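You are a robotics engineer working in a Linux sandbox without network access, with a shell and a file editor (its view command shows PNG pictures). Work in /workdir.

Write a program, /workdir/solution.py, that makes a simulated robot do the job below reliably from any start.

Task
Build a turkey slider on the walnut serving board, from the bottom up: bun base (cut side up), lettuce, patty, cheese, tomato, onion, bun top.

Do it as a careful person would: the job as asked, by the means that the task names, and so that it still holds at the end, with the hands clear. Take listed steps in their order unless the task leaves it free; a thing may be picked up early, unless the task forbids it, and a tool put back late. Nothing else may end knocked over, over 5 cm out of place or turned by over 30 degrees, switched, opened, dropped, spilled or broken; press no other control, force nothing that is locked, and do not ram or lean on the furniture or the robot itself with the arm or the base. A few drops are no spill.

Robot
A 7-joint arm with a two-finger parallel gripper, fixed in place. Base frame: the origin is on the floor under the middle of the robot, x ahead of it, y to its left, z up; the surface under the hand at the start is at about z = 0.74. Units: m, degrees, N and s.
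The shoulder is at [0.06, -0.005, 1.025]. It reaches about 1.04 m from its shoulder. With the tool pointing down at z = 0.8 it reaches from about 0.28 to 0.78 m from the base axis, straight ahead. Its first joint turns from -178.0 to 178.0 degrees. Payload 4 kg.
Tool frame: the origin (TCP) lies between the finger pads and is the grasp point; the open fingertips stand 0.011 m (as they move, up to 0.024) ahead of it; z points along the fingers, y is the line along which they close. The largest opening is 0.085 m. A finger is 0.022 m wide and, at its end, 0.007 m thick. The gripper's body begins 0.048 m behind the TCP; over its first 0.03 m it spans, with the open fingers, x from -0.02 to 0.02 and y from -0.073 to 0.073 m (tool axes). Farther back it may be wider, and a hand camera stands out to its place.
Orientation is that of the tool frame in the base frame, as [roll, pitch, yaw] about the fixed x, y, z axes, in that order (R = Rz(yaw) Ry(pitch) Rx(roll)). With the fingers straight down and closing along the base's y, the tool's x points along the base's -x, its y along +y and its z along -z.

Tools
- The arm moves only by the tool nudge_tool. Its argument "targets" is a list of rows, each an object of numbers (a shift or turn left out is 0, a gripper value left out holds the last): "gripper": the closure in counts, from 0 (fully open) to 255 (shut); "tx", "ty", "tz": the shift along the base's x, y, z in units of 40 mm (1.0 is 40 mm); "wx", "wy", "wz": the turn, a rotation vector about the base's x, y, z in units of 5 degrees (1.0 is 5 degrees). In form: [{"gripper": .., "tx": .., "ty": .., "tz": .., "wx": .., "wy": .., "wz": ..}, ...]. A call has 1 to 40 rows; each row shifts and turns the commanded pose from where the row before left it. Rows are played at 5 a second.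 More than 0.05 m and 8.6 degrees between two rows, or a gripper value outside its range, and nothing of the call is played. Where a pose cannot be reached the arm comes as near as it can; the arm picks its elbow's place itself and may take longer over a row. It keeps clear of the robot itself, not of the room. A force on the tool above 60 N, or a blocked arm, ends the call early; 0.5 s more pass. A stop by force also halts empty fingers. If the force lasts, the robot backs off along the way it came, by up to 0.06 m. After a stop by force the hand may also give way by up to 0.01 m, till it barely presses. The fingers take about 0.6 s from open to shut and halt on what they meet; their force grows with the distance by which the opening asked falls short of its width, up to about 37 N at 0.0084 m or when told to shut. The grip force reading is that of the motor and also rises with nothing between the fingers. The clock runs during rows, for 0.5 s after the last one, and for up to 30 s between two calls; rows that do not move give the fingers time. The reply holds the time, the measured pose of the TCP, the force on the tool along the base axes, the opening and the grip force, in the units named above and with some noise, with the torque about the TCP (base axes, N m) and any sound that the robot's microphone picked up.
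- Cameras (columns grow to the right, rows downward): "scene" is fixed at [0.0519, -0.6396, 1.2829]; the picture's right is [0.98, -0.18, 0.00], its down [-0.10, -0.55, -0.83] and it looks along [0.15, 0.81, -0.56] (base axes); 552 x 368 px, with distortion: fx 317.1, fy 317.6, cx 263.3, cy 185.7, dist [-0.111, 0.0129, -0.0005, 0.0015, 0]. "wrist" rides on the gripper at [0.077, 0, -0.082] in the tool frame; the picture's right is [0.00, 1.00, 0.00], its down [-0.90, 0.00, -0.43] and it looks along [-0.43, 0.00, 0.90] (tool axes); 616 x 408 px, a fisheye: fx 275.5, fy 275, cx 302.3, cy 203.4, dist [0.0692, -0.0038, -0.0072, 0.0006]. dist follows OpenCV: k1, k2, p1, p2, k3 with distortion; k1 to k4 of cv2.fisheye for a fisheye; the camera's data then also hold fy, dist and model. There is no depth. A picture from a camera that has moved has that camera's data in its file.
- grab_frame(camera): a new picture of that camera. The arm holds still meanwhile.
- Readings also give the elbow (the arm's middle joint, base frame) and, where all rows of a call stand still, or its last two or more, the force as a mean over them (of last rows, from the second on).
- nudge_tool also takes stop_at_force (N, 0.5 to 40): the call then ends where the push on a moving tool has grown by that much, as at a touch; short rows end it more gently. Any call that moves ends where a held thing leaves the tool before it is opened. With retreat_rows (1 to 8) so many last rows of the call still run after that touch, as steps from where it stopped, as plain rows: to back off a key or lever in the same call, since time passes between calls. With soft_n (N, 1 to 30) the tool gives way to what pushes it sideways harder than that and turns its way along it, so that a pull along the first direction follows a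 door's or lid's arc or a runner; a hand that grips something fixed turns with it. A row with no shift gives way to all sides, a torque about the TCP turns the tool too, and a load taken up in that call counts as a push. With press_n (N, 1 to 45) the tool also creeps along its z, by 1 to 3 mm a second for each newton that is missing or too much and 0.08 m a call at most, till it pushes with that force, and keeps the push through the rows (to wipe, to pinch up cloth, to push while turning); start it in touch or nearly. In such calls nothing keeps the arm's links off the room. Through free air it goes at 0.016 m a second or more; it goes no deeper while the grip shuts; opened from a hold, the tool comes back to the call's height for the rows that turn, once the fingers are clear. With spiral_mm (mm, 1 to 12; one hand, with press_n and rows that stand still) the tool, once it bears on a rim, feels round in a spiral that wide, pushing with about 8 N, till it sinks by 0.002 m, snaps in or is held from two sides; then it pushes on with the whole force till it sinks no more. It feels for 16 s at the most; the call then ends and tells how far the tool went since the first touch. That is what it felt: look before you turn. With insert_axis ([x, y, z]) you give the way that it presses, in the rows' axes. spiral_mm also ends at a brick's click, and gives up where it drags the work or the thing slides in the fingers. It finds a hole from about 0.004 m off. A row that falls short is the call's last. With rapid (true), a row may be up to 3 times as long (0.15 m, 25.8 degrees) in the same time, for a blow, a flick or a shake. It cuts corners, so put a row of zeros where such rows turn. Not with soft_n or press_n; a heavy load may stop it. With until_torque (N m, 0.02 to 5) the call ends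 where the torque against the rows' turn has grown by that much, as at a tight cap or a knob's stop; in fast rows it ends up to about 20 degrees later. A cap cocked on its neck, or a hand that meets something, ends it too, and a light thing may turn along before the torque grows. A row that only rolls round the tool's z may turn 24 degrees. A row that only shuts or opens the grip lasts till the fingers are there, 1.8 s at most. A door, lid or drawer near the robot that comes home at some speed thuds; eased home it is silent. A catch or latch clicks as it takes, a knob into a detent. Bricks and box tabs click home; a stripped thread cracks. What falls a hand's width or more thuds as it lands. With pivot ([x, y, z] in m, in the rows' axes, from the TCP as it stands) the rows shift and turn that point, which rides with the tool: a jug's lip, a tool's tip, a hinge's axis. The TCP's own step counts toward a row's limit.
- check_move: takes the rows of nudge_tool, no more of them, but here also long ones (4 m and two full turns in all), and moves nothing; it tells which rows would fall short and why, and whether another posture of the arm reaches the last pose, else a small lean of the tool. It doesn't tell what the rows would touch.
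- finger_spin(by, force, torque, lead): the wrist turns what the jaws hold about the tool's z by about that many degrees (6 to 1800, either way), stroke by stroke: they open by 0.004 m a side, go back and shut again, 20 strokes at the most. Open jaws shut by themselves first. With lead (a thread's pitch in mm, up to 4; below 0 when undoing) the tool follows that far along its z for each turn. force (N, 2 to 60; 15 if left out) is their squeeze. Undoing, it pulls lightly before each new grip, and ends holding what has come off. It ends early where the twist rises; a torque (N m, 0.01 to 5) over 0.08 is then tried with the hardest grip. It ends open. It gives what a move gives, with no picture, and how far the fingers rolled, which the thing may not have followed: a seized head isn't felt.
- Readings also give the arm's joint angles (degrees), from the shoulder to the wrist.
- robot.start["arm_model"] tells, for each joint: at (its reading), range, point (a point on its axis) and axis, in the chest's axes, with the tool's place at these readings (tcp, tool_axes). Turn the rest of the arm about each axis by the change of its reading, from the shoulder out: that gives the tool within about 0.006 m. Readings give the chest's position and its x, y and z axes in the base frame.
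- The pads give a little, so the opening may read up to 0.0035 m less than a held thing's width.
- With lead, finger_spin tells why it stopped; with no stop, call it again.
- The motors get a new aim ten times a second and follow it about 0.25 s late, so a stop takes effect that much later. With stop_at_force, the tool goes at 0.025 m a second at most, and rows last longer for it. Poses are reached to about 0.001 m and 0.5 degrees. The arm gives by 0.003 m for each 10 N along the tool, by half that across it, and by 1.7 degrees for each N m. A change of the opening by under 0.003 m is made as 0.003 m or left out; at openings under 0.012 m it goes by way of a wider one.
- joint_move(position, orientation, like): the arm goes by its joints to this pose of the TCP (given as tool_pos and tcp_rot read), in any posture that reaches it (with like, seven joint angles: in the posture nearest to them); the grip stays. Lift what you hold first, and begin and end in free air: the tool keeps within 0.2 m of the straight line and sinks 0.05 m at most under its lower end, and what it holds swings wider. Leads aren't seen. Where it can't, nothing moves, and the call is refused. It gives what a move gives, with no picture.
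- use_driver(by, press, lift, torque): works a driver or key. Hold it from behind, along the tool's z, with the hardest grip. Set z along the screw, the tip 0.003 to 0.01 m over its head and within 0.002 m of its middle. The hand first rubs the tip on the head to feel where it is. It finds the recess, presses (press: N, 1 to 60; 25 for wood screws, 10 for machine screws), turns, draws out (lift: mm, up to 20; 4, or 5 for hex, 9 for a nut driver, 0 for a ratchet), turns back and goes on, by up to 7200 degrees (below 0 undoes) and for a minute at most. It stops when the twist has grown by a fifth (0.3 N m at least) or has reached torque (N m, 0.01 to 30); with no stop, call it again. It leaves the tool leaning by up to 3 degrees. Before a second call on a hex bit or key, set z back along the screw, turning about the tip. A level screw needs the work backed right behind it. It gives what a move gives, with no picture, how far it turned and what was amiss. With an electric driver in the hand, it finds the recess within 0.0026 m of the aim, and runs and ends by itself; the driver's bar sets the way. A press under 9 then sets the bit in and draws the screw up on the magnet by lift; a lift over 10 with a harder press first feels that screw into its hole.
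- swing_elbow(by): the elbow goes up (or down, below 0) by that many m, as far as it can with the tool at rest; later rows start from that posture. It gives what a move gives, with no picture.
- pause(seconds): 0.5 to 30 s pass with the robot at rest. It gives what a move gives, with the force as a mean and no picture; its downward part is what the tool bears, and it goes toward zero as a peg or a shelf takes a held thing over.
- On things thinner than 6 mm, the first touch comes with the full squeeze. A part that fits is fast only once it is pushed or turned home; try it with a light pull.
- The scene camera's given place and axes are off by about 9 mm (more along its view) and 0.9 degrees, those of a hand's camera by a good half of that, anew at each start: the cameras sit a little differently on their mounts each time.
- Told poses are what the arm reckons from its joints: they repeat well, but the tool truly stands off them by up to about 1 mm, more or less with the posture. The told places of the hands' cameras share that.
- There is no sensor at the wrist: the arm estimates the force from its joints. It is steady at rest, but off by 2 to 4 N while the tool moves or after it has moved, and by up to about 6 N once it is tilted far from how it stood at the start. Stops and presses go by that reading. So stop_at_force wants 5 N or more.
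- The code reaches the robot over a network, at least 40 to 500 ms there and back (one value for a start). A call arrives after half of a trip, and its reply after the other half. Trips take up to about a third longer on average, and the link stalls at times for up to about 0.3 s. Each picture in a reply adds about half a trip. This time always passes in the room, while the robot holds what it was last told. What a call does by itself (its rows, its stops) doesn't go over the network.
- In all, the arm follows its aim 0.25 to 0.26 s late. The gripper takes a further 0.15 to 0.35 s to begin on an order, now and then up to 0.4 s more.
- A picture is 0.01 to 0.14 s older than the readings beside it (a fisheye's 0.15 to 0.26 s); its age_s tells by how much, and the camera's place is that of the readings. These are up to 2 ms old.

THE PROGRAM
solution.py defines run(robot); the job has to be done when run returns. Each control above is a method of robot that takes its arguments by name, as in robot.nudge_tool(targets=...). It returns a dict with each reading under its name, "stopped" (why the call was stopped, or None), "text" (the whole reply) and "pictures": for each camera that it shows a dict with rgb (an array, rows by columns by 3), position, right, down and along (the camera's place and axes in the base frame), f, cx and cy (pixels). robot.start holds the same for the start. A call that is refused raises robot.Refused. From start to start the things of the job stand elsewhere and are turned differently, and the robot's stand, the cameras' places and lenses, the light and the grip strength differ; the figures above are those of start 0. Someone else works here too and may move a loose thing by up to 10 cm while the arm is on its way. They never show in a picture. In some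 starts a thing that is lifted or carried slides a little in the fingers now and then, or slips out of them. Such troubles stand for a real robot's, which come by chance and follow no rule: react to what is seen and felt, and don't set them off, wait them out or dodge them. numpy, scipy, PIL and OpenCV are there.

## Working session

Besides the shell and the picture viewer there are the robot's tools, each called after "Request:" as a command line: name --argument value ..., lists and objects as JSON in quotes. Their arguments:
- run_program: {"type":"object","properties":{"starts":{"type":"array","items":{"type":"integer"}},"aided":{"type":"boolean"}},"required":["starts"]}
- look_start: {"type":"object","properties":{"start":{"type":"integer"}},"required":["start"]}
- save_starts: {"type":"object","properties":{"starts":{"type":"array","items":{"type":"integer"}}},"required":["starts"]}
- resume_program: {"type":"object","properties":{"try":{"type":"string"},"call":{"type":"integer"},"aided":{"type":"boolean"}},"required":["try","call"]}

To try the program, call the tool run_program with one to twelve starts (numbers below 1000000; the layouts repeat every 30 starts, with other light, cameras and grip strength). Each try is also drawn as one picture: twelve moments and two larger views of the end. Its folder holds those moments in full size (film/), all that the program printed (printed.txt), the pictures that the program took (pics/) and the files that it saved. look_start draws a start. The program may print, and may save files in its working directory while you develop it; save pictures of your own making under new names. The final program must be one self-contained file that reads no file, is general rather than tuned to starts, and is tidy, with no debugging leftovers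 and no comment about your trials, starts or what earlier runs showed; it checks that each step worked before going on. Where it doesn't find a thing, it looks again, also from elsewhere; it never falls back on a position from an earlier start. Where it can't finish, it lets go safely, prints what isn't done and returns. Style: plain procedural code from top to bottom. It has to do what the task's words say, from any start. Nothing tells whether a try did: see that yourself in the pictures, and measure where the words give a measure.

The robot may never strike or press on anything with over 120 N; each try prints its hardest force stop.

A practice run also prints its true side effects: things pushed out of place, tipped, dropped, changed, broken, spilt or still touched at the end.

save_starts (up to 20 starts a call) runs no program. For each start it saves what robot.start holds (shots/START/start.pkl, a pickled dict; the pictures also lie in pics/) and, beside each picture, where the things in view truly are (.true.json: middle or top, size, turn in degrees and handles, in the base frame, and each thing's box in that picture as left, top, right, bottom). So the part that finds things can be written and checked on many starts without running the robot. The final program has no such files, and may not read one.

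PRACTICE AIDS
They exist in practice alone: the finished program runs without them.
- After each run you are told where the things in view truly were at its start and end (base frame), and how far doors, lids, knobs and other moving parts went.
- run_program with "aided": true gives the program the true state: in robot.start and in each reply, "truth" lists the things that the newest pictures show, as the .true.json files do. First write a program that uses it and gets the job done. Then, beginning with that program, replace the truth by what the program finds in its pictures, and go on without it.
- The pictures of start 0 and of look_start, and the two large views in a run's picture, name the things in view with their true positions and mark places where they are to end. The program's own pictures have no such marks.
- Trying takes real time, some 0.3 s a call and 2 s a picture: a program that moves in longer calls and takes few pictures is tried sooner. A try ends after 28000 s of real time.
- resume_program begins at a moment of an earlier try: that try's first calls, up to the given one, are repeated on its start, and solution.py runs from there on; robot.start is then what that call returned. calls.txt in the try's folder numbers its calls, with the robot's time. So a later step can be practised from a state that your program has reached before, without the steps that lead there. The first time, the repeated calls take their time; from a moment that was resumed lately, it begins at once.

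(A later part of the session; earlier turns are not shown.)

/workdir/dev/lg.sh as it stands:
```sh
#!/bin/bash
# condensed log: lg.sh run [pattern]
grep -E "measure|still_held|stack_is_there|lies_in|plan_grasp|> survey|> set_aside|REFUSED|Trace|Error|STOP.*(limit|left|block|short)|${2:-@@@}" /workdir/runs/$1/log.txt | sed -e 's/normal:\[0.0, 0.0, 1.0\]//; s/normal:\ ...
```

```bash
cd /workdir; for r in 4 5 7 16; do echo "== $r"; grep -B9 -m1 "stack_is_there -> False" runs/016_start$r/log.txt | grep "spot\|is_there\|find_board\|PIC" | cut -c1-150; grep -B3 REFUSED runs/016_start$r/log.txt | grep -v PIC | cut -c1-130; done; echo; dev/lg.sh 016_start6 "is_there" | grep -v "lies_in_place.*False" | sed -e 's/name://; s/seen.*} TRUE/TRUE/' | cut -c1-140 | tail -42
```

```text
== 4
  #207 PIC
  = spot cheese -> ([0.5199, 0.2303, 0.797] 0.1231) 
  = is_there cheese -> False 
  = stack_is_there -> False 
> survey
  #214 nudge t412 [0.3995, 0.36, 0.9504] [179.9, -0.2, 47.3] F [1.1, -1.0, -1.3] w 0.0851 0.0 e1.39 
  #215 nudge t413 [0.3995, 0.36, 0.9502] [179.9, -0.2, 47.3] F [0.9, -1.2, -1.3] w 0.0198 0.1 e1.39 
  #216 REFUSED joint_move it found no way there; nothing moved
== 5
  #35 PIC
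  = find_board walnut board -> None 
  = stack_is_there -> False 
> survey
  #75 nudge t161 [0.3796, 0.38, 0.9499] [179.7, -0.2, 50.3] F [0.3, -0.1, -1.8] w 0.0852 0.0 e1.39 
  #76 nudge t163 [0.3804, 0.3796, 0.9495] [179.7, -0.2, 50.3] F [0.3, 0.0, -2.2] w 0.0196 0.0 e1.39 
  #77 REFUSED joint_move it found no way there; nothing moved
== 7
  #131 PIC
  = spot cheese -> ([0.4771, 0.1342, 0.7905] 0.2934) 
  = is_there cheese -> False 
  = stack_is_there -> False 
> survey
  #175 nudge t353 [0.4397, 0.3199, 0.9502] [-179.9, 0.0, 40.8] F [0.6, -0.2, -0.2] w 0.0851 0.1 e1.39 
  #176 nudge t355 [0.4397, 0.3199, 0.95] [-179.9, 0.1, 40.8] F [0.6, -0.2, -0.1] w 0.0205 0.0 e1.39 
  #177 REFUSED joint_move it found no way there; nothing moved
== 16
  #131 PIC
  = spot cheese -> ([0.6197, 0.2387, 0.7905] 0.2361) 
  = is_there cheese -> False 
  = stack_is_there -> False 
> survey
  #175 nudge t328 [0.4802, 0.2607, 0.9498] [179.8, 0.1, 32.3] F [1.3, 0.1, 0.0] w 0.0847 0.1 e1.39 
  #176 nudge t330 [0.4802, 0.2607, 0.9497] [179.8, 0.1, 32.3] F [1.4, 0.1, 0.0] w 0.0198 0.0 e1.39 
  #177 REFUSED joint_move it found no way there; nothing moved

is_there tomato True 
measure tomato True {[0.61,0.1966,0.7535] } TRUE [0.61,0.198,0.754] top 0.758 
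still_held True {tomato pitch:0  [0.0,0.0,0.0185] TRUE [0.61,0.198,0.79] top 0.796  TRUEOFF [0.0007,-0.001,0.0024]
still_held True {tomato pitch:0  [0.0,0.0,0.0185] TRUE [0.461,-0.021,0.827] top 0.833  TRUEOFF [0.0008,-0.0001,0.0028]
is_there cheese True 
stack_is_there True 
measure tomato True {[0.5218,-0.0167,0.8034] normal:[0.072,0.3226,0.9438]} TRUE [0.522,-0.016,0.803] top 0.815 
plan_grasp tomato (78.36 0) 
is_there tomato True 
measure tomato True {[0.5218,-0.0168,0.8034] normal:[0.0675,0.3253,0.9432]} TRUE [0.522,-0.016,0.803] top 0.815 
still_held True {tomato pitch:0  [0.0,-0.0,0.0185] TRUE [0.521,-0.016,0.84] top 0.847  TRUEOFF [0.0015,-0.0003,0.0036]
still_held True {tomato pitch:0  [0.0,-0.0,0.0185] TRUE [0.464,-0.021,0.845] top 0.854  TRUEOFF [0.0019,-0.0005,0.0039]
is_there cheese True 
stack_is_there True 
measure tomato True {[0.5241,-0.02,0.8024] normal:[0.013,-0.1483,0.9889]} TRUE [0.524,-0.019,0.803] top 0.811 
plan_grasp tomato (-71.77 0) 
is_there tomato True 
measure tomato True {[0.5242,-0.0196,0.8025] normal:[0.0162,-0.1472,0.989]} TRUE [0.524,-0.019,0.803] top 0.811 
still_held True {tomato pitch:0  [0.0,0.0,0.0185] TRUE [0.524,-0.019,0.841] top 0.851  TRUEOFF [-0.0009,-0.0,0.002]
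still_held True {tomato pitch:0  [0.0,0.0,0.0185] TRUE [0.462,-0.021,0.848] top 0.856  TRUEOFF [0.0006,-0.0,0.0017]
is_there cheese True 
stack_is_there True 
measure tomato True {[0.5157,-0.0255,0.802] normal:[-0.1079,-0.2283,0.9676]} TRUE [0.516,-0.024,0.802] top 0.813 
lies_in_place tomato True 
measure onion True {[0.7094,-0.0126,0.744] } TRUE [0.709,-0.011,0.744] top 0.748 
plan_grasp onion (-0.6689 0) 
is_there onion True 
measure onion True {[0.7094,-0.0123,0.744] } TRUE [0.709,-0.011,0.744] top 0.748 
still_held True {onion pitch:0  [0.0,0.0,0.0196] TRUE [0.709,-0.012,0.78] top 0.785  TRUEOFF [-0.0007,-0.0001,0.0036]
still_held True {onion pitch:0  [0.0,0.0,0.0196] TRUE [0.459,-0.021,0.841] top 0.846  TRUEOFF [-0.0001,-0.0005,0.0028]
is_there tomato True 
stack_is_there True 
measure onion True {[0.5163,-0.0265,0.808] normal:[-0.1022,-0.2596,0.9603]} TRUE [0.516,-0.025,0.81] top 0.819 
plan_grasp onion None 
measure onion True {[0.5164,-0.0266,0.808] normal:[-0.1099,-0.2454,0.9632]} TRUE [0.516,-0.025,0.81] top 0.819 
plan_grasp onion None 
measure onion True {[0.5163,-0.0266,0.8083] normal:[-0.1034,-0.2546,0.9615]} TRUE [0.516,-0.025,0.81] top 0.819 
plan_grasp onion None 
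measure onion True {[0.5163,-0.0264,0.8084] normal:[-0.1048,-0.2522,0.962]} TRUE [0.516,-0.025,0.81] top 0.819 
plan_grasp onion None 
measure onion True {[0.5161,-0.0265,0.8081] normal:[-0.0994,-0.2554,0.9617]} TRUE [0.516,-0.025,0.81] top 0.819 
plan_grasp onion None 
```

```bash
cd /workdir; cat > dev/sheetstat.py <<'E'
import sys,re,glob,pickle,numpy as np
rows=[]
for d in sorted(sum([glob.glob('/workdir/runs/%s_start*'%a) for a in sys.argv[1:]],[])):
    L=open(d+'/log.txt').read().split('\n'); TU=eval(L[0][5:]) if L[0].startswith('TUNE {') else {}
    base=None; cur=None; last=''
    for l in L:
        if ' nudge ' in l: last=l
        m=re.search(r'measure bun base.*TRUE (\[.*?\])',l)
        if m: base=np.array(eval(m.group(1)))
        m=re.search(r'still_held -> (\w+) \{name:(lettuce|cheese) pitch:(\S+).*TRUE (\[.*?\]) top (\S+) (\S+) TRUEOFF (\[.*\])',l)
        if m:
            w,f=re.search(r' w (\S+) (\S+)',last).groups(); t=TU.get(m.group(2),{})
            cur='%-7s h%2.0f o%2.0f mid%d %-6s p%-2s w%.1f F%4.1f held %s off %s'%(m.group(2),t.get('h',0)*1000,t.get('open',0)*1000,len(t.get('mid',[]))>0,d.split('/')[-1].replace('_start','/')[1:],m.group(3),float(w)*1000,float(f),m.group(6),(np.array(eval(m.group(7)))*1000).round().astype(int))
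            if m.group(1)=='False': rows.append(cur+' LOST'); cur=None
        m=re.search(r'measure (lettuce|cheese) .*share:(\S+)\} TRUE (\[.*?\]) top (\S+) (\S+)',l) or re.search(r'measure (lettuce|cheese) .*()TRUE (\[.*?\]) top (\S+) (\S+)',l)
        if m and cur:
            c=np.array(eval(m.group(3))); rows.append(cur+' -> d%4.1f ridge %2.0f open %s share %s'%(np.hypot(*(c-base)[:2])*1000,(float(m.group(4))-(0.773 if m.group(1)=='lettuce' else 0.789))*1000,m.group(5),m.group(2)[:4])); cur=None
print('\n'.join(sorted(rows)))
E
python3 dev/sheetstat.py 016
```

```text
cheese  h 2 o13 mid1 16/3   p0  w4.4 F 4.3 held 0.4 off [0 0 2] -> d 1.0 ridge 12 open 0.89 share 0.87
cheese  h 2 o13 mid1 16/7   p0  w4.5 F 3.8 held 0.42 off [-1  0  2] -> d 1.4 ridge 12 open 0.92 share 0.86
cheese  h 9 o30 mid0 16/1   p0  w3.6 F 3.0 held 0.58 off [-1  0  8] -> d 2.0 ridge 10 open 0.99 share 0.97
cheese  h 9 o30 mid0 16/16  p0  w4.6 F 3.6 held 0.42 off [-1  0  3] -> d 0.0 ridge 12 open 0.92 share 0.91
cheese  h 9 o30 mid1 16/0   p0  w4.4 F 4.1 held 0.39 off [-2  0  3] -> d 2.8 ridge 13 open 0.94 share 0.89
cheese  h 9 o30 mid1 16/10  p0  w3.6 F 4.0 held 0.58 off [-1  0  8] -> d 2.0 ridge 11 open 1.0 share 0.96
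cheese  h 9 o30 mid1 16/12  p0  w4.4 F 6.9 held 0.35 off [-1 -1  5] -> d 4.1 ridge 15 open 0.92 share 0.89
cheese  h 9 o30 mid1 16/4   p0  w4.5 F 5.0 held 0.39 off [0 0 3] -> d 0.0 ridge 12 open 0.94 share 0.84
cheese  h16 o30 mid0 16/8   p0  w4.8 F 3.1 held 0.4 off [-1  0  2] -> d 1.4 ridge 12 open 0.88 share 0.88
cheese  h16 o30 mid1 16/2   p0  w3.9 F 3.6 held 0.55 off [0 1 6] -> d 3.0 ridge 11 open 0.96 share 0.92
cheese  h16 o30 mid1 16/6   p0  w1.9 F 4.9 held 0.32 off [-12  -4  16] -> d13.0 ridge 29 open 0.7 share 0.68
cheese  h16 o30 mid1 16/6   p0  w4.2 F 2.6 held 0.52 off [-1  4  8] -> d 6.1 ridge 25 open 0.73 share 0.75
cheese  h16 o30 mid1 16/6   p0  w4.2 F 4.7 held 0.56 off [ 5  3 10] -> d28.0 ridge 13 open 0.55 share 0.42
cheese  h16 o30 mid1 16/6   p0  w4.2 F10.4 held 0.62 off [10  1 10] -> d27.1 ridge 14 open 0.6 share 0.45
cheese  h16 o30 mid1 16/6   p0  w4.9 F 3.9 held 0.36 off [-1  0  4] -> d23.8 ridge  5 open 0.76 share 0.52
lettuce h 2 o13 mid0 16/6   p0  w2.7 F 4.8 held 0.58 off [ 0 -1  7] -> d 1.4 ridge 10 open 0.98 share 1.16
lettuce h 2 o13 mid1 16/0   p0  w2.8 F 6.3 held 0.61 off [ 0 -1  7] -> d 0.0 ridge 10 open 0.98 share 1.15
lettuce h 2 o13 mid1 16/2   p0  w2.7 F 7.3 held 0.46 off [0 0 1] -> d 0.0 ridge 15 open 0.84 share 1.03
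lettuce h 9 o30 mid0 16/8   p0  w3.3 F 2.9 held 0.46 off [0 0 0] -> d 1.4 ridge 15 open 0.84 share 1.06
lettuce h 9 o30 mid1 16/16  p18 w2.7 F 7.3 held 0.49 off [0 2 2] -> d 3.2 ridge 16 open 0.9 share 1.12
lettuce h 9 o30 mid1 16/4   p0  w3.2 F 5.4 held 0.51 off [ 3  0 -1] -> d 5.8 ridge 16 open 0.85 share 1.01
lettuce h 9 o30 mid1 16/4   p15 w3.2 F 7.7 held 0.51 off [1 0 4] -> d13.0 ridge 18 open 0.85 share 1.12
lettuce h16 o30 mid0 16/10  p0  w2.7 F17.6 held 0.48 off [0 0 2] -> d 3.0 ridge 15 open 0.84 share 1.06
lettuce h16 o30 mid0 16/12  p0  w3.0 F 4.6 held 0.52 off [-1  0  1] -> d 2.2 ridge 16 open 0.92 share 1.16
lettuce h16 o30 mid0 16/7   p3  w2.9 F 9.3 held 0.47 off [0 0 2] -> d 0.0 ridge 14 open 0.85 share 1.04
lettuce h16 o30 mid1 16/1   p0  w2.9 F 4.6 held 0.66 off [1 1 6] -> d 1.0 ridge 12 open 0.97 share 1.16
lettuce h16 o30 mid1 16/3   p0  w2.9 F 4.8 held 0.57 off [-1 -2  2] -> d 5.0 ridge 13 open 0.91 share 1.11
```

```bash
cd /workdir; ls; ls dev dev/src; cat dev/mk.sh; cat dev/src/a_head.py dev/src/b_vision.py
```

```text
dev
pics
runs
shots
solution.py
start0
dev:
cam.py
clean.py
col.pkl
collect.py
colstat.py
crops.py
ed.py
hs.py
lg.sh
lib0.py
m_scene_0.png
m_scene_12.png
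m_scene_18.png
m_scene_24.png
m_scene_6.png
m_wrist_0.png
m_wrist_12.png
m_wrist_18.png
m_wrist_24.png
m_wrist_6.png
mk.sh
mont.py
mont2.py
mos.py
mounts.pkl
o_0.png
o_15.png
off.py
pics.py
prep.py
rep.py
s.png
scat.py
set_bun_base.pkl
set_bun_top.pkl
set_onion.pkl
set_patty.pkl
set_tomato.pkl
sheet.py
sheetstat.py
src
stackpics.py
t1.py
t2.py
t3.py
t4.py
t5.py
t6.py
t7.py
t8.py
tplan.py
wrap.py
x1.py

dev/src:
a_head.py
b_vision.py
c_find.py
d_plan.py
e_move.py
f_task.py
#!/bin/bash
cd /workdir
cat dev/src/[a-f]_*.py > dev/clean.py
if [ "$1" = final ]; then cp dev/clean.py solution.py; else cat dev/clean.py $1 dev/wrap.py > solution.py; fi
python3 -c "import ast;ast.parse(open('solution.py').read())" && wc -l dev/clean.py
"""Build a turkey slider on the walnut serving board, guided by the wrist camera.

A pose is a pair (position, axes): the TCP and a matrix whose columns are the tool's axes.
Lengths are in metres and angles in degrees.
"""
import itertools

import cv2
import numpy as np
from scipy.optimize import least_squares
from scipy.spatial.transform import Rotation

UP = np.array([0.0, 0.0, 1.0])
TABLE = 0.74
WORKSPACE = np.array([[0.24, -0.52], [0.98, 0.70]])

SHOULDER = np.array([0.06, -0.005, 1.025])
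WRIST_TO_TCP = 0.31
WRIST_RANGE = (0.27, 0.722)
CAMERA = np.array([0.077, 0.0, -0.082])
FULL_OPENING = 0.085
HOVER = 0.075
ATTEMPTS = 45

# The layers from the bottom up. "grip" is the opening that holds one without denting it.
LAYERS = {
    "bun base": dict(radius=0.0296, height=0.017, grip=0.0522),
    "lettuce": dict(radius=0.031, height=0.0015, grip=0.0018),
    "patty": dict(radius=0.028, height=0.015, grip=0.052),
    "cheese": dict(radius=0.031, height=0.002, grip=0.0033),
    "tomato": dict(radius=0.0257, height=0.009, grip=0.0479),
    "onion": dict(radius=0.0237, height=0.008, grip=0.0438),
    "bun top": dict(radius=0.0298, height=0.028, grip=0.0526),
}
# Circles (radius, height above the middle) whose hull is the outline that a picture shows.
RIMS = {
    "bun base": [(0.0285, 0.008)],
    "patty": [(0.0226, -0.0075), (0.027, -0.004), (0.027, 0.004), (0.0226, 0.0075)],
    "tomato": [(0.0243, -0.0045), (0.0254, -0.002), (0.0254, 0.002), (0.0243, 0.0045)],
    "onion": [(0.021, -0.004), (0.023, -0.002), (0.0235, 0.002), (0.0227, 0.004)],
    "bun top": [(0.028, -0.014), (0.03, -0.009), (0.0286, -0.003), (0.026, 0.003),
                (0.0215, 0.0085), (0.011, 0.0125)],
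}
SHEETS = ("lettuce", "cheese")
BOARDS = {
    "walnut board": dict(size=(0.16, 0.13), height=0.016),
    "white board": dict(size=(0.23, 0.20), height=0.009),
    "blue board": dict(size=(0.23, 0.20), height=0.009),
}
CARD_RISE, CARD_HEIGHT = 1.9, 0.27
TABLE_COLOUR = np.array([1.0, 0.806, 0.524])
WOOD_HUE = 35.5

# What the robot knows: its last reading, the camera's corrections and where things lie.
world = {}


def unit(vector):
    return vector / np.linalg.norm(vector, axis=-1, keepdims=True)


def heading(angle):
    """The level unit vector (or vectors) at this angle from the base's x axis."""
    angle = np.radians(angle)
    return np.stack([np.cos(angle), np.sin(angle), np.zeros_like(angle)], axis=-1)


def bearing(vector):
    return float(np.degrees(np.arctan2(vector[1], vector[0])))


def angle_between(a, b):
    return np.degrees(np.arccos(np.clip(a @ b, -1, 1)))


def turn(axis, angle):
    return Rotation.from_rotvec(np.asarray(axis) * angle, degrees=True).as_matrix()


def lean(normal):
    """The smallest rotation that takes the vertical to this normal."""
    axis = np.cross(UP, normal)
    return turn(axis / (np.linalg.norm(axis) + 1e-12), angle_between(normal, UP))


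def tool_axes(yaw, pitch=0.0):
    """Fingers down and camera toward yaw; pitch swings the fingertips toward the camera's side."""
    return turn(UP, yaw) @ turn([0, 1, 0], -pitch) @ np.diag([1.0, -1.0, -1.0])


def fingertip(opening):
    """How far the fingertips stand ahead of the TCP; they swing on a link as they close."""
    return np.sqrt(0.0575**2 - (opening / 2 - 0.0055) ** 2) - 0.033


def box_points(xs, ys, zs, spacing):
    """A lattice that fills the box between these limits."""
    ticks = [np.linspace(a, b, int(np.ceil(abs(b - a) / spacing)) + 1) for a, b in (xs, ys, zs)]
    return np.array(list(itertools.product(*ticks)))


def hand_parts(opening):
    """Points in the tool frame: pad and knuckle of each finger, then the body and the camera."""
    tip, parts = fingertip(opening), []
    for side in (-1, 1):
        inner = side * opening / 2
        parts.append(np.vstack([
            box_points((-0.011, 0.011), (inner, inner + side * thick), (tip - back,) * 2, 0.008)
            for back, thick in ((0, 0.007), (0.018, 0.011), (0.038, 0.018))]))
        parts.append(box_points((-0.02, 0.02), (inner - side * 0.006, inner + side * 0.032),
                                (tip - 0.042, -0.06), 0.025))
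    parts.append(box_points((-0.038, 0.038), (-0.073, 0.073), (-0.07, -0.15), 0.04))
    parts.append(box_points((0.06, 0.105), (-0.03, 0.03), (-0.068, -0.125), 0.03))
    return parts


# ---------------------------------------------------------------- pictures

def camera_pose(view, mount=None):
    """The camera's place and its right, down and along axes, with the mount's error taken out."""
    mount = world["mount"] if mount is None else mount
    return (view["position"] + mount[:3] @ view["axes"],
            Rotation.from_rotvec(mount[3:]).as_matrix() @ view["axes"])


def project(view, points, mount=None):
    position, axes = camera_pose(view, mount)
    local = (points - position) @ axes.T
    sideways = np.linalg.norm(local[..., :2], axis=-1, keepdims=True) + 1e-9
    angle = np.arctan2(sideways, local[..., 2:])
    bent = angle * np.polyval([*view["dist"][::-1], 1], np.minimum(angle, 1.3) ** 2)
    return local[..., :2] / sideways * bent * view["focal"] + view["middle"]


def sample(image, pixels):
    pixels = pixels.astype(np.float32)
    return cv2.remap(image, pixels[..., 0], pixels[..., 1], cv2.INTER_LINEAR)


def plane(low, high, z, step):
    """A grid of points on a level plane; x runs along the rows and y down the columns."""
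    x, y = np.meshgrid(np.arange(low[0], high[0], step), np.arange(low[1], high[1], step))
    return np.dstack([x, y, np.full_like(x, z)])


def free_pixels(view):
    """1 where the picture may show food or boards; 0 on the hand, the card and the lens's rim."""
    free = np.zeros(view["raw"].shape[:2], np.uint8)
    cv2.circle(free, tuple(int(c) for c in view["middle"]), int(1.08 * view["focal"][0]), 1, -1)
    free[-25:] = 0
    position, axes = view["pose"]
    for part in hand_parts(view["opening"])[:4]:
        hull = cv2.convexHull(project(view, position + part @ axes.T).astype(np.int32))
        cv2.fillConvexPoly(free, hull, 0)
        cv2.polylines(free, [hull], True, 0, 6 if world["mount"].any() else 50)
    if world["card"]:
        (left, right), back = world["card"]["foot"], world["card"]["back"]
        slope = CARD_HEIGHT * (UP + back / CARD_RISE)
        corners = [left, right, right + slope, left + slope, left]
        border = np.vstack([np.linspace(a, b, 20) for a, b in zip(corners, corners[1:])])
        cv2.fillPoly(free, [project(view, border).astype(np.int32)], 0)
    return free.astype(np.float32)


def make_view(picture, pose, opening):
    view = dict(position=np.array(picture["position"]), pose=pose, opening=opening,
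                axes=np.array([picture["right"], picture["down"], picture["along"]]),
                focal=np.array([picture["f"], picture["fy"]]), dist=np.array(picture["dist"]),
                middle=np.array([picture["cx"], picture["cy"]]),
                raw=cv2.GaussianBlur(picture["rgb"].astype(np.float32), (0, 0), 0.7))
    view["free"] = free_pixels(view)
    return view


def table_pixels(view):
    """The colours that a view shows over the near part of the table."""
    pixels = project(view, plane((0.26, -0.4), (0.8, 0.55), TABLE, 0.01))
    return sample(view["raw"], pixels)[sample(view["free"], pixels) > 0.99] + 1


def white_balance(views):
    """Channel gains that give the table its known colour."""
    colours = np.vstack([table_pixels(view) for view in views])
    ratios = np.log(colours / colours[:, :1])
    wood = np.median(ratios, axis=0)
    for _ in range(3):
        wood = np.median(ratios[np.abs(ratios - wood).max(axis=1) < 0.2], axis=0)
    return (TABLE_COLOUR / np.exp(wood)).astype(np.float32)


def to_hsv(rgb):
    """Hue from -90 to 270, so that reds and purples lie together; saturation; value."""
    hue, saturation, value = cv2.split(cv2.cvtColor(rgb, cv2.COLOR_RGB2HSV))
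    return (hue + 90) % 360 - 90, saturation, value


def develop(view):
    """Balance a view's colours and scale them so that the table has a value of 1."""
    hue, saturation, value = to_hsv((table_pixels(view) * world["gains"])[None])
    wood = (np.abs(hue - WOOD_HUE) < 3.5) & (saturation > 0.33)
    if wood.sum() > 20:
        world["exposure"] = float(np.median(value[wood]))
    view["rgb"] = view["raw"] * world["gains"] / world["exposure"]
    view["hsv"] = hue, saturation, value = to_hsv(view["rgb"])
    wood = (hue > 32) & (saturation > 0.28) & (saturation < 0.65) & (value > 0.5)
    view["wood hue"] = WOOD_HUE + 1
    for _ in range(3):
        weight = (wood & (hue < view["wood hue"] + 2)).astype(np.float32)
        view["wood hue"] = WOOD_HUE + (cv2.blur((hue - WOOD_HUE) * weight, (121, 121))
                                       / (cv2.blur(weight, (121, 121)) + 0.1))


def ramp(x, start, end):
    return np.clip((x - start) / (end - start), 0, 1)


def band(x, low, high, soft):
    return ramp(x, low - soft, low + soft) * ramp(x, high + soft, high - soft)


def likeness(view, name):
    """For each pixel, from 0 to 1, how well its colour suits this thing.

    Hue carries most of the weight, as shadows and glare hardly change it.
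    """
    hue, saturation, value = view["hsv"]
    brown = band(hue, 17.5, 30.5, 1.5) * ramp(saturation, 0.2, 0.3) * ramp(value, 0.15, 0.25)
    chroma = saturation * value
    if name == "bun base":
        return (band(hue - view["wood hue"], 2.5, 20, 1.5) * band(saturation, 0.26, 0.56, 0.04)
                * ramp(value, 0.65, 0.85))
    if name == "lettuce":
        return band(hue, 64, 115, 4) * ramp(saturation, 0.2, 0.35) * ramp(value, 0.2, 0.3)
    if name == "cheese":
        return band(hue, 39.5, 60, 1.5) * ramp(saturation, 0.45, 0.58) * ramp(value, 0.4, 0.6)
    if name == "tomato":
        return band(hue, 0, 17.5, 2) * ramp(saturation, 0.15, 0.3) * ramp(value, 0.25, 0.4)
    if name == "onion":
        return band(hue, -70, 4, 4) * ramp(saturation, 0.04, 0.1) * ramp(value, 0.2, 0.3)
    if name == "patty":
        return brown * ramp(chroma, 0.15, 0.45)
    if name == "bun top":
        golden = band(hue, 25, 37.5, 1.5) * ramp(saturation, 0.62, 0.72)
        return np.maximum(brown, golden) * ramp(chroma, 0.22, 0.55)
    if name == "sesame":
        yellower, brighter = (cv2.morphologyEx(image, cv2.MORPH_TOPHAT, np.ones((5, 5)))
                              for image in (hue, view["rgb"][..., 1]))
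        return ramp(yellower, 1, 4) * ramp(brighter, 0.03, 0.12)
    if name == "walnut board":
        return brown
    if name == "blue board":
        return band(hue, 185, 240, 5) * ramp(saturation, 0.12, 0.22) * ramp(value, 0.25, 0.35)
    return ramp(saturation, 0.32, 0.24) * ramp(value, 0.55, 0.7) * band(hue, 20, 130, 5)


def overhead(views, name, grid):
    """The likeness to a thing on a level grid, blended from the views, and where they see it."""
    total, weights = 0, 0
    for view in views:
        pixels = project(view, grid)
        distance = np.linalg.norm(grid - view["position"], axis=-1)
        weight = sample(view["free"], pixels) / distance**6
        total = total + weight * sample(likeness(view, name), pixels)
        weights = weights + weight
    return (total / (weights + 1e-6)).astype(np.float32), weights > 0


def disc_mean(image, inner, outer):
    y, x = np.ogrid[-int(outer):int(outer) + 1, -int(outer):int(outer) + 1]
    kernel = ((np.hypot(x, y) >= inner) & (np.hypot(x, y) <= outer)).astype(np.float32)
    return cv2.filter2D(image, -1, kernel / kernel.sum())
```

```bash
cd /workdir; cat dev/src/c_find.py dev/src/d_plan.py
```

```text
# ---------------------------------------------------------------- finding things

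def patch(views, name, centre, reach, step):
    """The convex outline of the largest patch of a thing's colour on the level through centre.

    Returns its corners and the share of it that is cut off from view, or None.
    """
    grid = plane(centre - reach, centre + reach, centre[2], step)
    match, seen = overhead(views, name, grid)
    mask = cv2.morphologyEx((match > 0.5).astype(np.uint8), cv2.MORPH_OPEN, np.ones((5, 5)))
    contours = cv2.findContours(mask, cv2.RETR_EXTERNAL, cv2.CHAIN_APPROX_NONE)[0]
    if not contours:
        return None
    contour = max(contours, key=cv2.contourArea)
    clear = cv2.erode(seen.astype(np.uint8), np.ones((5, 5)), borderValue=0)
    hull = cv2.convexHull(contour)[:, 0]
    return (grid[hull[:, 1], hull[:, 0], :2].astype(np.float32),
            1 - clear[contour[:, 0, 1], contour[:, 0, 0]].mean())


def centroid(outline):
    moments = cv2.moments(outline * 1000)
    return np.array([moments["m10"], moments["m01"]]) / max(moments["m00"], 1e-9) / 1000


def calibrate(views, marks):
    """Find the error of the camera's mount from the middles of things seen from several sides.

    marks maps each thing to its rough middle; only the sheets' heights are taken as known.
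    """
    sightings = []
    for view in views:
        for index, (name, mark) in enumerate(marks.items()):
            if angle_between(unit(view["position"] - mark), UP) > 45:
                continue
            found = patch([view], name, mark, 0.06, 0.0007)
            if found is None or found[1] > 0:
                continue
            if 0.75 < cv2.contourArea(found[0]) / (np.pi * LAYERS[name]["radius"] ** 2) < 1.45:
                middle = np.append(centroid(found[0]), mark[2])
                sightings.append((view, index, project(view, middle)))
    start = np.concatenate([np.zeros(6), *marks.values()])
    spread = np.concatenate([[0.006] * 3, [0.01] * 3,
                             *[[1, 1, 0.0005 if name in SHEETS else 0.01] for name in marks]])

    def errors(x):
        seen = [(project(view, x[6 + 3 * i:9 + 3 * i], x[:6]) - pixel) / 0.3
                for view, i, pixel in sightings]
        return np.concatenate([(x - start) / spread, *seen])

    result = least_squares(errors, start, loss="soft_l1", f_scale=1.5, x_scale=0.01)
    world["mount"] = result.x[:6]
    return len(sightings), np.median(np.abs(result.fun[len(start):])) * 0.3


def outline(view, name, centre, normal, directions):
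    """The points of a round thing's outline that lie farthest along each picture direction."""
    circle = heading(np.arange(0, 360, 5.0))
    rims = np.vstack([radius * circle + height * UP for radius, height in RIMS[name]])
    pixels = project(view, centre + rims @ lean(normal).T)
    return pixels[np.argmax(directions @ pixels.T, axis=1)]


def edges(view, name, points, directions, reach):
    """Search across an expected outline for the real one; returns its points and which are clear."""
    offsets = np.arange(-reach - 6, reach + 6.1, 0.5)
    pixels = points[:, None] + offsets[:, None] * directions[:, None]
    match = sample(likeness(view, name), pixels)
    step = cv2.filter2D(match, -1, np.float32([[1 / 10] * 10 + [0] + [-1 / 10] * 10]))
    liking = step * (np.abs(offsets) <= reach) - 0.15 * (offsets / reach) ** 2
    rough = np.argmax(liking, axis=1)
    colours = np.log(sample(view["rgb"], pixels) + 0.05)
    if name == "bun base":
        change = np.gradient(colours[..., 0] - colours[..., 1], axis=1)
    else:
        change = np.linalg.norm(np.gradient(colours - 0.8 * colours.mean(axis=2, keepdims=True),
                                            axis=1), axis=2)
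    fine = np.argmax(change * np.exp(-((offsets - offsets[rough, None]) / 4) ** 2), axis=1)
    rays = np.arange(len(points))
    free = sample(view["free"], points[:, None])[:, 0] > 0.99
    return pixels[rays, fine], free & (step[rays, rough] > 0.3), free


def fit_disc(views, name, centre, normal=UP, stiffness=1.0):
    """Fit a round thing's middle and normal to its outline in the views.

    Stiffness says how firmly the given height and normal are believed. Also returns the
    share of the outline that matches, in the view where it matches worst.
    """
    directions = heading(np.arange(0, 360, 6.0))[:, :2]
    start = np.concatenate([centre, normal[:2], [0]])
    belief = np.array([0, 0, 100 * stiffness, 3 * stiffness, 3 * stiffness, 2])

    def shape(x):
        return x[:3], unit(np.append(x[3:5], np.sqrt(max(1 - x[3:5] @ x[3:5], 0.01))))

    def gaps(x):
        return [np.sum((outline(view, name, *shape(x), directions) - points) * directions, axis=1)
                + x[5] for view, (points, _, _) in zip(views, found)]

    def errors(x):
        return np.concatenate([(x - start) * belief,
                               *[gap[clear] for gap, (_, clear, _) in zip(gaps(x), found)]])

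    x = start
    for reach in (16, 8, 4):
        found = [edges(view, name, outline(view, name, *shape(x), directions), directions, reach)
                 for view in views]
        x = least_squares(errors, x, loss="soft_l1", f_scale=0.7, max_nfev=25,
                          x_scale=[0.001, 0.001, 0.001, 0.05, 0.05, 1]).x
    quality = min(np.sum(clear & (np.abs(gap) < 2.5)) / max(free.sum(), 30)
                  for gap, (_, clear, free) in zip(gaps(x), found))
    return *shape(x), quality


def fit_sheet(views, name, centre):
    """A sheet's middle, the direction of its sides and how much of it shows, or None.

    The height is triangulated if there are several views, else taken from centre.
    """
    outlines = [patch([view], name, centre, 0.06, 0.0007) for view in views]
    if any(found is None or found[1] > 0.1 for found in outlines):
        return None
    middles = [np.append(centroid(found[0]), centre[2]) for found in outlines]
    if len(views) > 1:
        rays = [unit(middle - camera_pose(view)[0]) for middle, view in zip(middles, views)]
        across = [np.eye(3) - np.outer(ray, ray) for ray in rays]
        middles = [np.linalg.solve(sum(across), sum(a @ m for a, m in zip(across, middles)))]
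    share = np.mean([cv2.contourArea(found[0]) for found in outlines]) / (
        np.pi * LAYERS[name]["radius"] ** 2)
    return middles[0], cv2.minAreaRect(outlines[-1][0] * 1000)[2], share


def spot(views, name, low, high, z, avoid=()):
    """Where between two corners a round patch of a layer's colour stands out most, and how well."""
    step = 0.002
    radius = LAYERS[name]["radius"] / step
    grid = plane(low[:2] - 0.05, high[:2] + 0.05, z, step)
    match = overhead(views, name, grid)[0]
    score = disc_mean(match, 0, 0.95 * radius) - disc_mean(match, 1.1 * radius, 1.5 * radius)
    score[np.any((grid[..., :2] < low[:2]) | (grid[..., :2] > high[:2]), axis=-1)] = -1
    for place in avoid:
        score[np.linalg.norm(grid[..., :2] - place[:2], axis=-1) < 0.035] = -1
    best = np.unravel_index(np.argmax(score), score.shape)
    return grid[best], float(score[best])


def seeds(views, centre):
    """The share of sesame seeds around a place: what tells the bun top from the patty."""
    return overhead(views, "sesame", plane(centre - 0.013, centre + 0.013, centre[2], 0.001))[0].mean()


def beyond_edge(points, centre, yaw, size):
    """How far points lie outside a rectangle; negative inside it."""
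    local = (points[..., :2] - centre[:2]) @ turn(UP, yaw)[:2, :2]
    return np.max(np.abs(local) - np.array(size) / 2, axis=-1)


def find_board(views, name, low, high):
    """Match a board's rectangle to the views; returns its middle and yaw, or None."""
    size, top = BOARDS[name]["size"], TABLE + BOARDS[name]["height"]
    grid = plane(low[:2], high[:2], top, 0.005)
    match, seen = overhead(views, name, grid)
    match = (2 * match - 1) * seen
    best = (0.0, None)
    for yaw in range(0, 180, 4):
        edge = beyond_edge(plane((-0.18, -0.18), (0.181, 0.181), 0, 0.005), np.zeros(2), yaw, size)
        inside, around = edge < 0, (edge >= 0) & (edge < 0.02)
        score = cv2.filter2D(match, -1, np.float32(inside / inside.sum() - around / around.sum()),
                             borderType=cv2.BORDER_CONSTANT)
        if score.max() > best[0]:
            best = (score.max(), [*grid.reshape(-1, 3)[np.argmax(score), :2], yaw])
    if best[0] < 0.9:
        return None
    grid = plane(np.array(best[1][:2]) - 0.17, np.array(best[1][:2]) + 0.17, top, 0.0015)
    match, seen = overhead(views, name, grid)
    border = seen & (np.abs(beyond_edge(grid, best[1], best[1][2], size)) < 0.012)

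    def errors(x):
        return ramp(beyond_edge(grid[border], x, x[2], size), 0.004, -0.002) - match[border]

    x = least_squares(errors, best[1], x_scale=[0.001, 0.001, 1]).x
    return dict(centre=np.array([x[0], x[1], top]), yaw=x[2])


def find_card(views):
    """The foot of the recipe card: the long near edge of the white patch behind the boards."""
    grid = plane((0.55, WORKSPACE[0, 1]), WORKSPACE[1], TABLE, 0.003)
    white = overhead(views, "white board", grid)[0] > 0.5
    for name, board in world["boards"].items():
        white &= beyond_edge(grid, board["centre"], board["yaw"], BOARDS[name]["size"]) > 0.015
    white = cv2.morphologyEx(white.astype(np.uint8), cv2.MORPH_OPEN, np.ones((2, 2)))
    best = (0.2, None)
    for contour in cv2.findContours(white, cv2.RETR_EXTERNAL, cv2.CHAIN_APPROX_SIMPLE)[0]:
        hull = cv2.approxPolyDP(cv2.convexHull(contour), 3, True)[:, 0]
        corners = grid[hull[:, 1], hull[:, 0]]
        for a, b in zip(corners, np.roll(corners, 1, axis=0)):
            if abs(a[1] - b[1]) > max(best[0], abs(a[0] - b[0])):
                back = unit(np.cross(a - b, UP)) * np.sign(a[1] - b[1])
                if (corners.mean(axis=0) - a) @ back > 0.02:
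                    best = (abs(a[1] - b[1]), dict(foot=(a, b), back=back))
    return best[1]


def map_boards(views):
    """Find the boards and the card. The stack is taken to go wherever its board goes."""
    before = world["boards"].get("walnut board")
    for name in BOARDS:
        board = find_board(views, name, *WORKSPACE)
        if board:
            world["boards"][name] = board
    if before:
        shift = world["boards"]["walnut board"]["centre"] - before["centre"]
        for name in world["stack"] if np.linalg.norm(shift) > 0.008 else ():
            world["things"][name]["centre"] += shift
    world["card"] = world["card"] or find_card(views)
    for view in views:
        view["free"] = free_pixels(view)


def map_food(views):
    """Find roughly where each layer that is not yet on the stack lies."""
    loose = [name for name in LAYERS if name not in world["stack"]]
    stack = [world["things"][name]["centre"] for name in world["stack"][-1:]]
    found = {}
    for name in loose:
        avoid = stack if name != loose[0] else []
        if name == "bun top" and "patty" in found:
            avoid = avoid + [found["patty"]]
        centre, score = spot(views, name, *WORKSPACE, TABLE + 0.015, avoid)
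        world["things"].pop(name, None)
        if score > 0.3:
            found[name] = centre
    if "patty" in found and "bun top" in found:
        found["patty"], found["bun top"] = sorted((found["patty"], found["bun top"]),
                                                  key=lambda centre: seeds(views, centre))
    for name, centre in found.items():
        centre[2] = ground(centre, 0.01, loose) + LAYERS[name]["height"] / 2
        world["things"][name] = dict(centre=centre, normal=UP)


# ---------------------------------------------------------------- planning

def ground(points, margin, skip=()):
    """The height of the highest thing within a margin of each point, leaving out some layers."""
    height = np.full(points.shape[:-1], TABLE)
    for name, board in world["boards"].items():
        over = beyond_edge(points, board["centre"], board["yaw"], BOARDS[name]["size"]) < margin
        height = np.maximum(height, over * board["centre"][2])
    for name, thing in world["things"].items():
        if name not in skip:
            radius = LAYERS[name]["radius"]
            offset = points[..., :2] - thing["centre"][:2]
            top = thing["centre"][2] + LAYERS[name]["height"] / 2 + radius * np.hypot(*thing["normal"][:2])
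            height = np.maximum(height, (np.linalg.norm(offset, axis=-1) < radius + margin) * top)
    if world["card"]:
        (left, right), back = world["card"]["foot"], world["card"]["back"]
        depth = (points - left) @ back + margin + 0.012
        aside = np.abs((points - (left + right) / 2) @ unit(left - right))
        over = aside < np.linalg.norm(left - right) / 2 + margin + 0.015
        height = np.maximum(height, TABLE + over * np.minimum(depth * CARD_RISE, CARD_HEIGHT))
    return height


def hand_points(*openings):
    """Points on the hand at these openings and on what it holds, in the tool frame."""
    points = [part for opening in openings for part in hand_parts(opening)]
    if world["held"]:
        name, centre, normal = (world["held"][key] for key in ("name", "centre", "normal"))
        drop = 0.015 if name in SHEETS else LAYERS[name]["height"] / 2
        rim = LAYERS[name]["radius"] * heading(np.arange(0, 360, 30.0)) @ lean(normal).T
        points.append(centre - drop * normal + rim)
    return np.vstack(points)


def clearance(poses, points, margin, skip=()):
    """The least height of these tool points over the things under them, in any of the poses."""
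    placed = np.vstack([position + points @ axes.T for position, axes in poses])
    return np.min(placed[:, 2] - ground(placed, margin, skip))


def overreach(pose):
    """The vector by which a pose would put the wrist too far from the shoulder, or too near."""
    arm = pose[0] - WRIST_TO_TCP * pose[1][:, 2] - SHOULDER
    length = np.linalg.norm(arm)
    return arm * (1 - np.clip(length, *WRIST_RANGE) / length)


def reachable(pose):
    return not overreach(pose).any()


def backed_off(pose, distance):
    return pose[0] - distance * pose[1][:, 2], pose[1]


def raised(pose, height):
    return pose[0] + height * UP, pose[1]


def blend(start, end, fractions):
    """Poses within reach between two poses; the yaw never winds past 180 degrees."""
    normals = [-pose[1][:, 2] for pose in (start, end)]
    yaws = [bearing(lean(n).T @ pose[1][:, 0]) for n, pose in zip(normals, (start, end))]
    poses = [(start[0] + f * (end[0] - start[0]),
              lean(unit(normals[0] + f * (normals[1] - normals[0])))
              @ tool_axes(yaws[0] + f * (yaws[1] - yaws[0]))) for f in fractions]
    return [(pose[0] - overreach(pose), pose[1]) for pose in poses]


def route(start, end, points):
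    """The corners of the lowest and straightest clear way between two poses, or None."""
    rooms = [min(0.02, clearance([pose], points, 0.012) - 0.002) for pose in (start, end)]
    for pull, lift in itertools.product((0, 0.05, 0.1, 0.2), (None, 0, 0.02, 0.04, 0.07, 0.11)):
        corners, needed = [end], [max(rooms)]
        if lift is not None:
            top = max(start[0][2], end[0][2]) + lift
            highs = [(np.array([max(p[0] - pull, min(p[0], 0.45)), p[1], top]), axes)
                     for p, axes in (start, end)]
            corners[:0] = [(pose[0] - overreach(pose), pose[1]) for pose in highs]
            needed = [rooms[0], 0.018, rooms[1]]
        if all(clearance(blend(a, b, np.linspace(0.04, 1, 25)), points, 0.012) >= room
               for a, b, room in zip([start] + corners, corners, needed)):
            return corners
    return None


def viewpoints(target, side):
    """Poses that show a place from the left or the right, the most slanted first."""
    outward, points = bearing(target - SHOULDER), hand_points(FULL_OPENING)
    for (roll, aside), distance, pitch in itertools.product(
            ((22, 22), (10, 25), (0, 15), (0, 5)), (0.21, 0.26), (0, 10, 20, 30, -10, 40, -20)):
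        axes = turn(heading(outward), -side * roll) @ tool_axes(outward, pitch)
        ray = axes @ unit(np.array([-0.17, side * np.tan(np.radians(aside)), 1]))
        pose = (target - distance * ray - axes @ CAMERA, axes)
        if reachable(pose) and clearance([pose], points, 0.02) > 0.025:
            yield pose


def stack_top():
    """The point on which the next layer is to lie: on the last one and over the bun base."""
    if not world["stack"]:
        return world["boards"]["walnut board"]["centre"]
    name = world["stack"][-1]
    return np.append(world["things"]["bun base"]["centre"][:2],
                     world["things"][name]["centre"][2] + LAYERS[name]["height"] / 2)


def hand_pose(name, bottom, normal, yaw, pitch):
    """The pose in which the fingers hold a layer whose underside has this middle and normal."""
    axes = lean(normal) @ tool_axes(yaw, pitch)
    slant = np.sin(np.radians(pitch))
    tips = bottom + (0.0015 + 0.011 * abs(slant)) * normal
    if name not in SHEETS:
        tips = tips + np.clip(0.016 * slant, -0.004, 0.004) * lean(normal) @ heading(yaw)
    return tips - fingertip(LAYERS[name]["grip"]) * axes[:, 2], axes


def openings(name):
    """The openings with which a layer is approached, held and let go."""
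    if name in SHEETS:
        return 0.029, LAYERS[name]["grip"], TUNE[name]["open"]
    width = 2 * LAYERS[name]["radius"]
    return width + 0.016, LAYERS[name]["grip"], width + 0.01


def placing_yaw(name, bottom, pitch):
    """The yaw nearest to straight outward in which a layer can be set down here, or None."""
    points = np.vstack([part for opening in openings(name)[1:] for part in hand_parts(opening)])
    for offset in sorted(range(-100, 101, 10), key=abs):
        yaw = bearing(bottom - SHOULDER) + offset
        poses = [raised(hand_pose(name, bottom, UP, yaw, pitch), h) for h in (0, 0.04, 0.08)]
        if all(map(reachable, poses)) and clearance(poses, points, 0.004, [name, *world["stack"]]) > 0:
            return yaw
    return None


def plan_grasp(name, shunned):
    """The yaw and pitch that grip a layer most squarely, with room for the hand, or None."""
    thing = world["things"][name]
    bottom = thing["centre"] - thing["normal"] * LAYERS[name]["height"] / 2
    points, outward = hand_points(*openings(name)[:2]), bearing(bottom - SHOULDER)
    first = (thing["yaw"] - outward) % 10 if name in SHEETS else 0
    best = (np.inf, None)
    for pitch in sorted(range(-30, 46, 3), key=abs):
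        if abs(pitch) >= best[0] or placing_yaw(name, stack_top(), pitch) is None:
            continue
        for yaw in outward + first + np.arange(-100, 100, 10):
            pose = hand_pose(name, bottom, thing["normal"], yaw, pitch)
            poses = [pose, backed_off(pose, 0.03), backed_off(pose, HOVER), raised(pose, 0.04)]
            cost = abs(pitch) + 0.04 * abs(yaw - outward) + 50 * abs(pose[1][2, 1])
            cost += sum(8 for other in shunned if abs((yaw - other + 90) % 180 - 90) < 25)
            if name in SHEETS:
                cost += 0.4 * abs((yaw - thing["yaw"] + 45) % 90 - 45)
            if cost >= best[0] or not all(map(reachable, poses)):
                continue
            gaps = [clearance(poses, points, margin, [name]) for margin in (0.002, 0.006)]
            cost += 8 * (gaps[1] < 0) + 8000 * max(0, 0.0005 - gaps[0])
            if gaps[0] > -0.003 and cost < best[0]:
                best = (cost, (yaw, pitch))
    return best[1]


def stack_viewpoints():
    """Poses, the lowest first, that show the stack ahead of the held layer."""
    held, top = world["held"], stack_top()
    yaw = placing_yaw(held["name"], top, held["pitch"])
    points, ray = hand_points(world["reading"]["grip_width"]), unit(np.array([-0.14, 0, 1]))
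    for pitch, distance in itertools.product((held["pitch"], 0, 15), np.arange(0.13, 0.26, 0.01)):
        axes = tool_axes(yaw, pitch)
        pose = (top - axes @ (CAMERA + distance * ray), axes)
        if reachable(pose) and clearance([pose], points, 0.06) > 0.025:
            yield pose


def free_places():
    """Bare places on the table, those near the hand and well within reach first."""
    places = plane((0.34, -0.4), (0.72, 0.55), TABLE, 0.02).reshape(-1, 3)
    return sorted(places[ground(places, 0.06) == TABLE],
                  key=lambda p: np.linalg.norm(p - current_pose()[0])
                  + 2 * abs(np.hypot(*(p - SHOULDER)[:2]) - 0.5))
```

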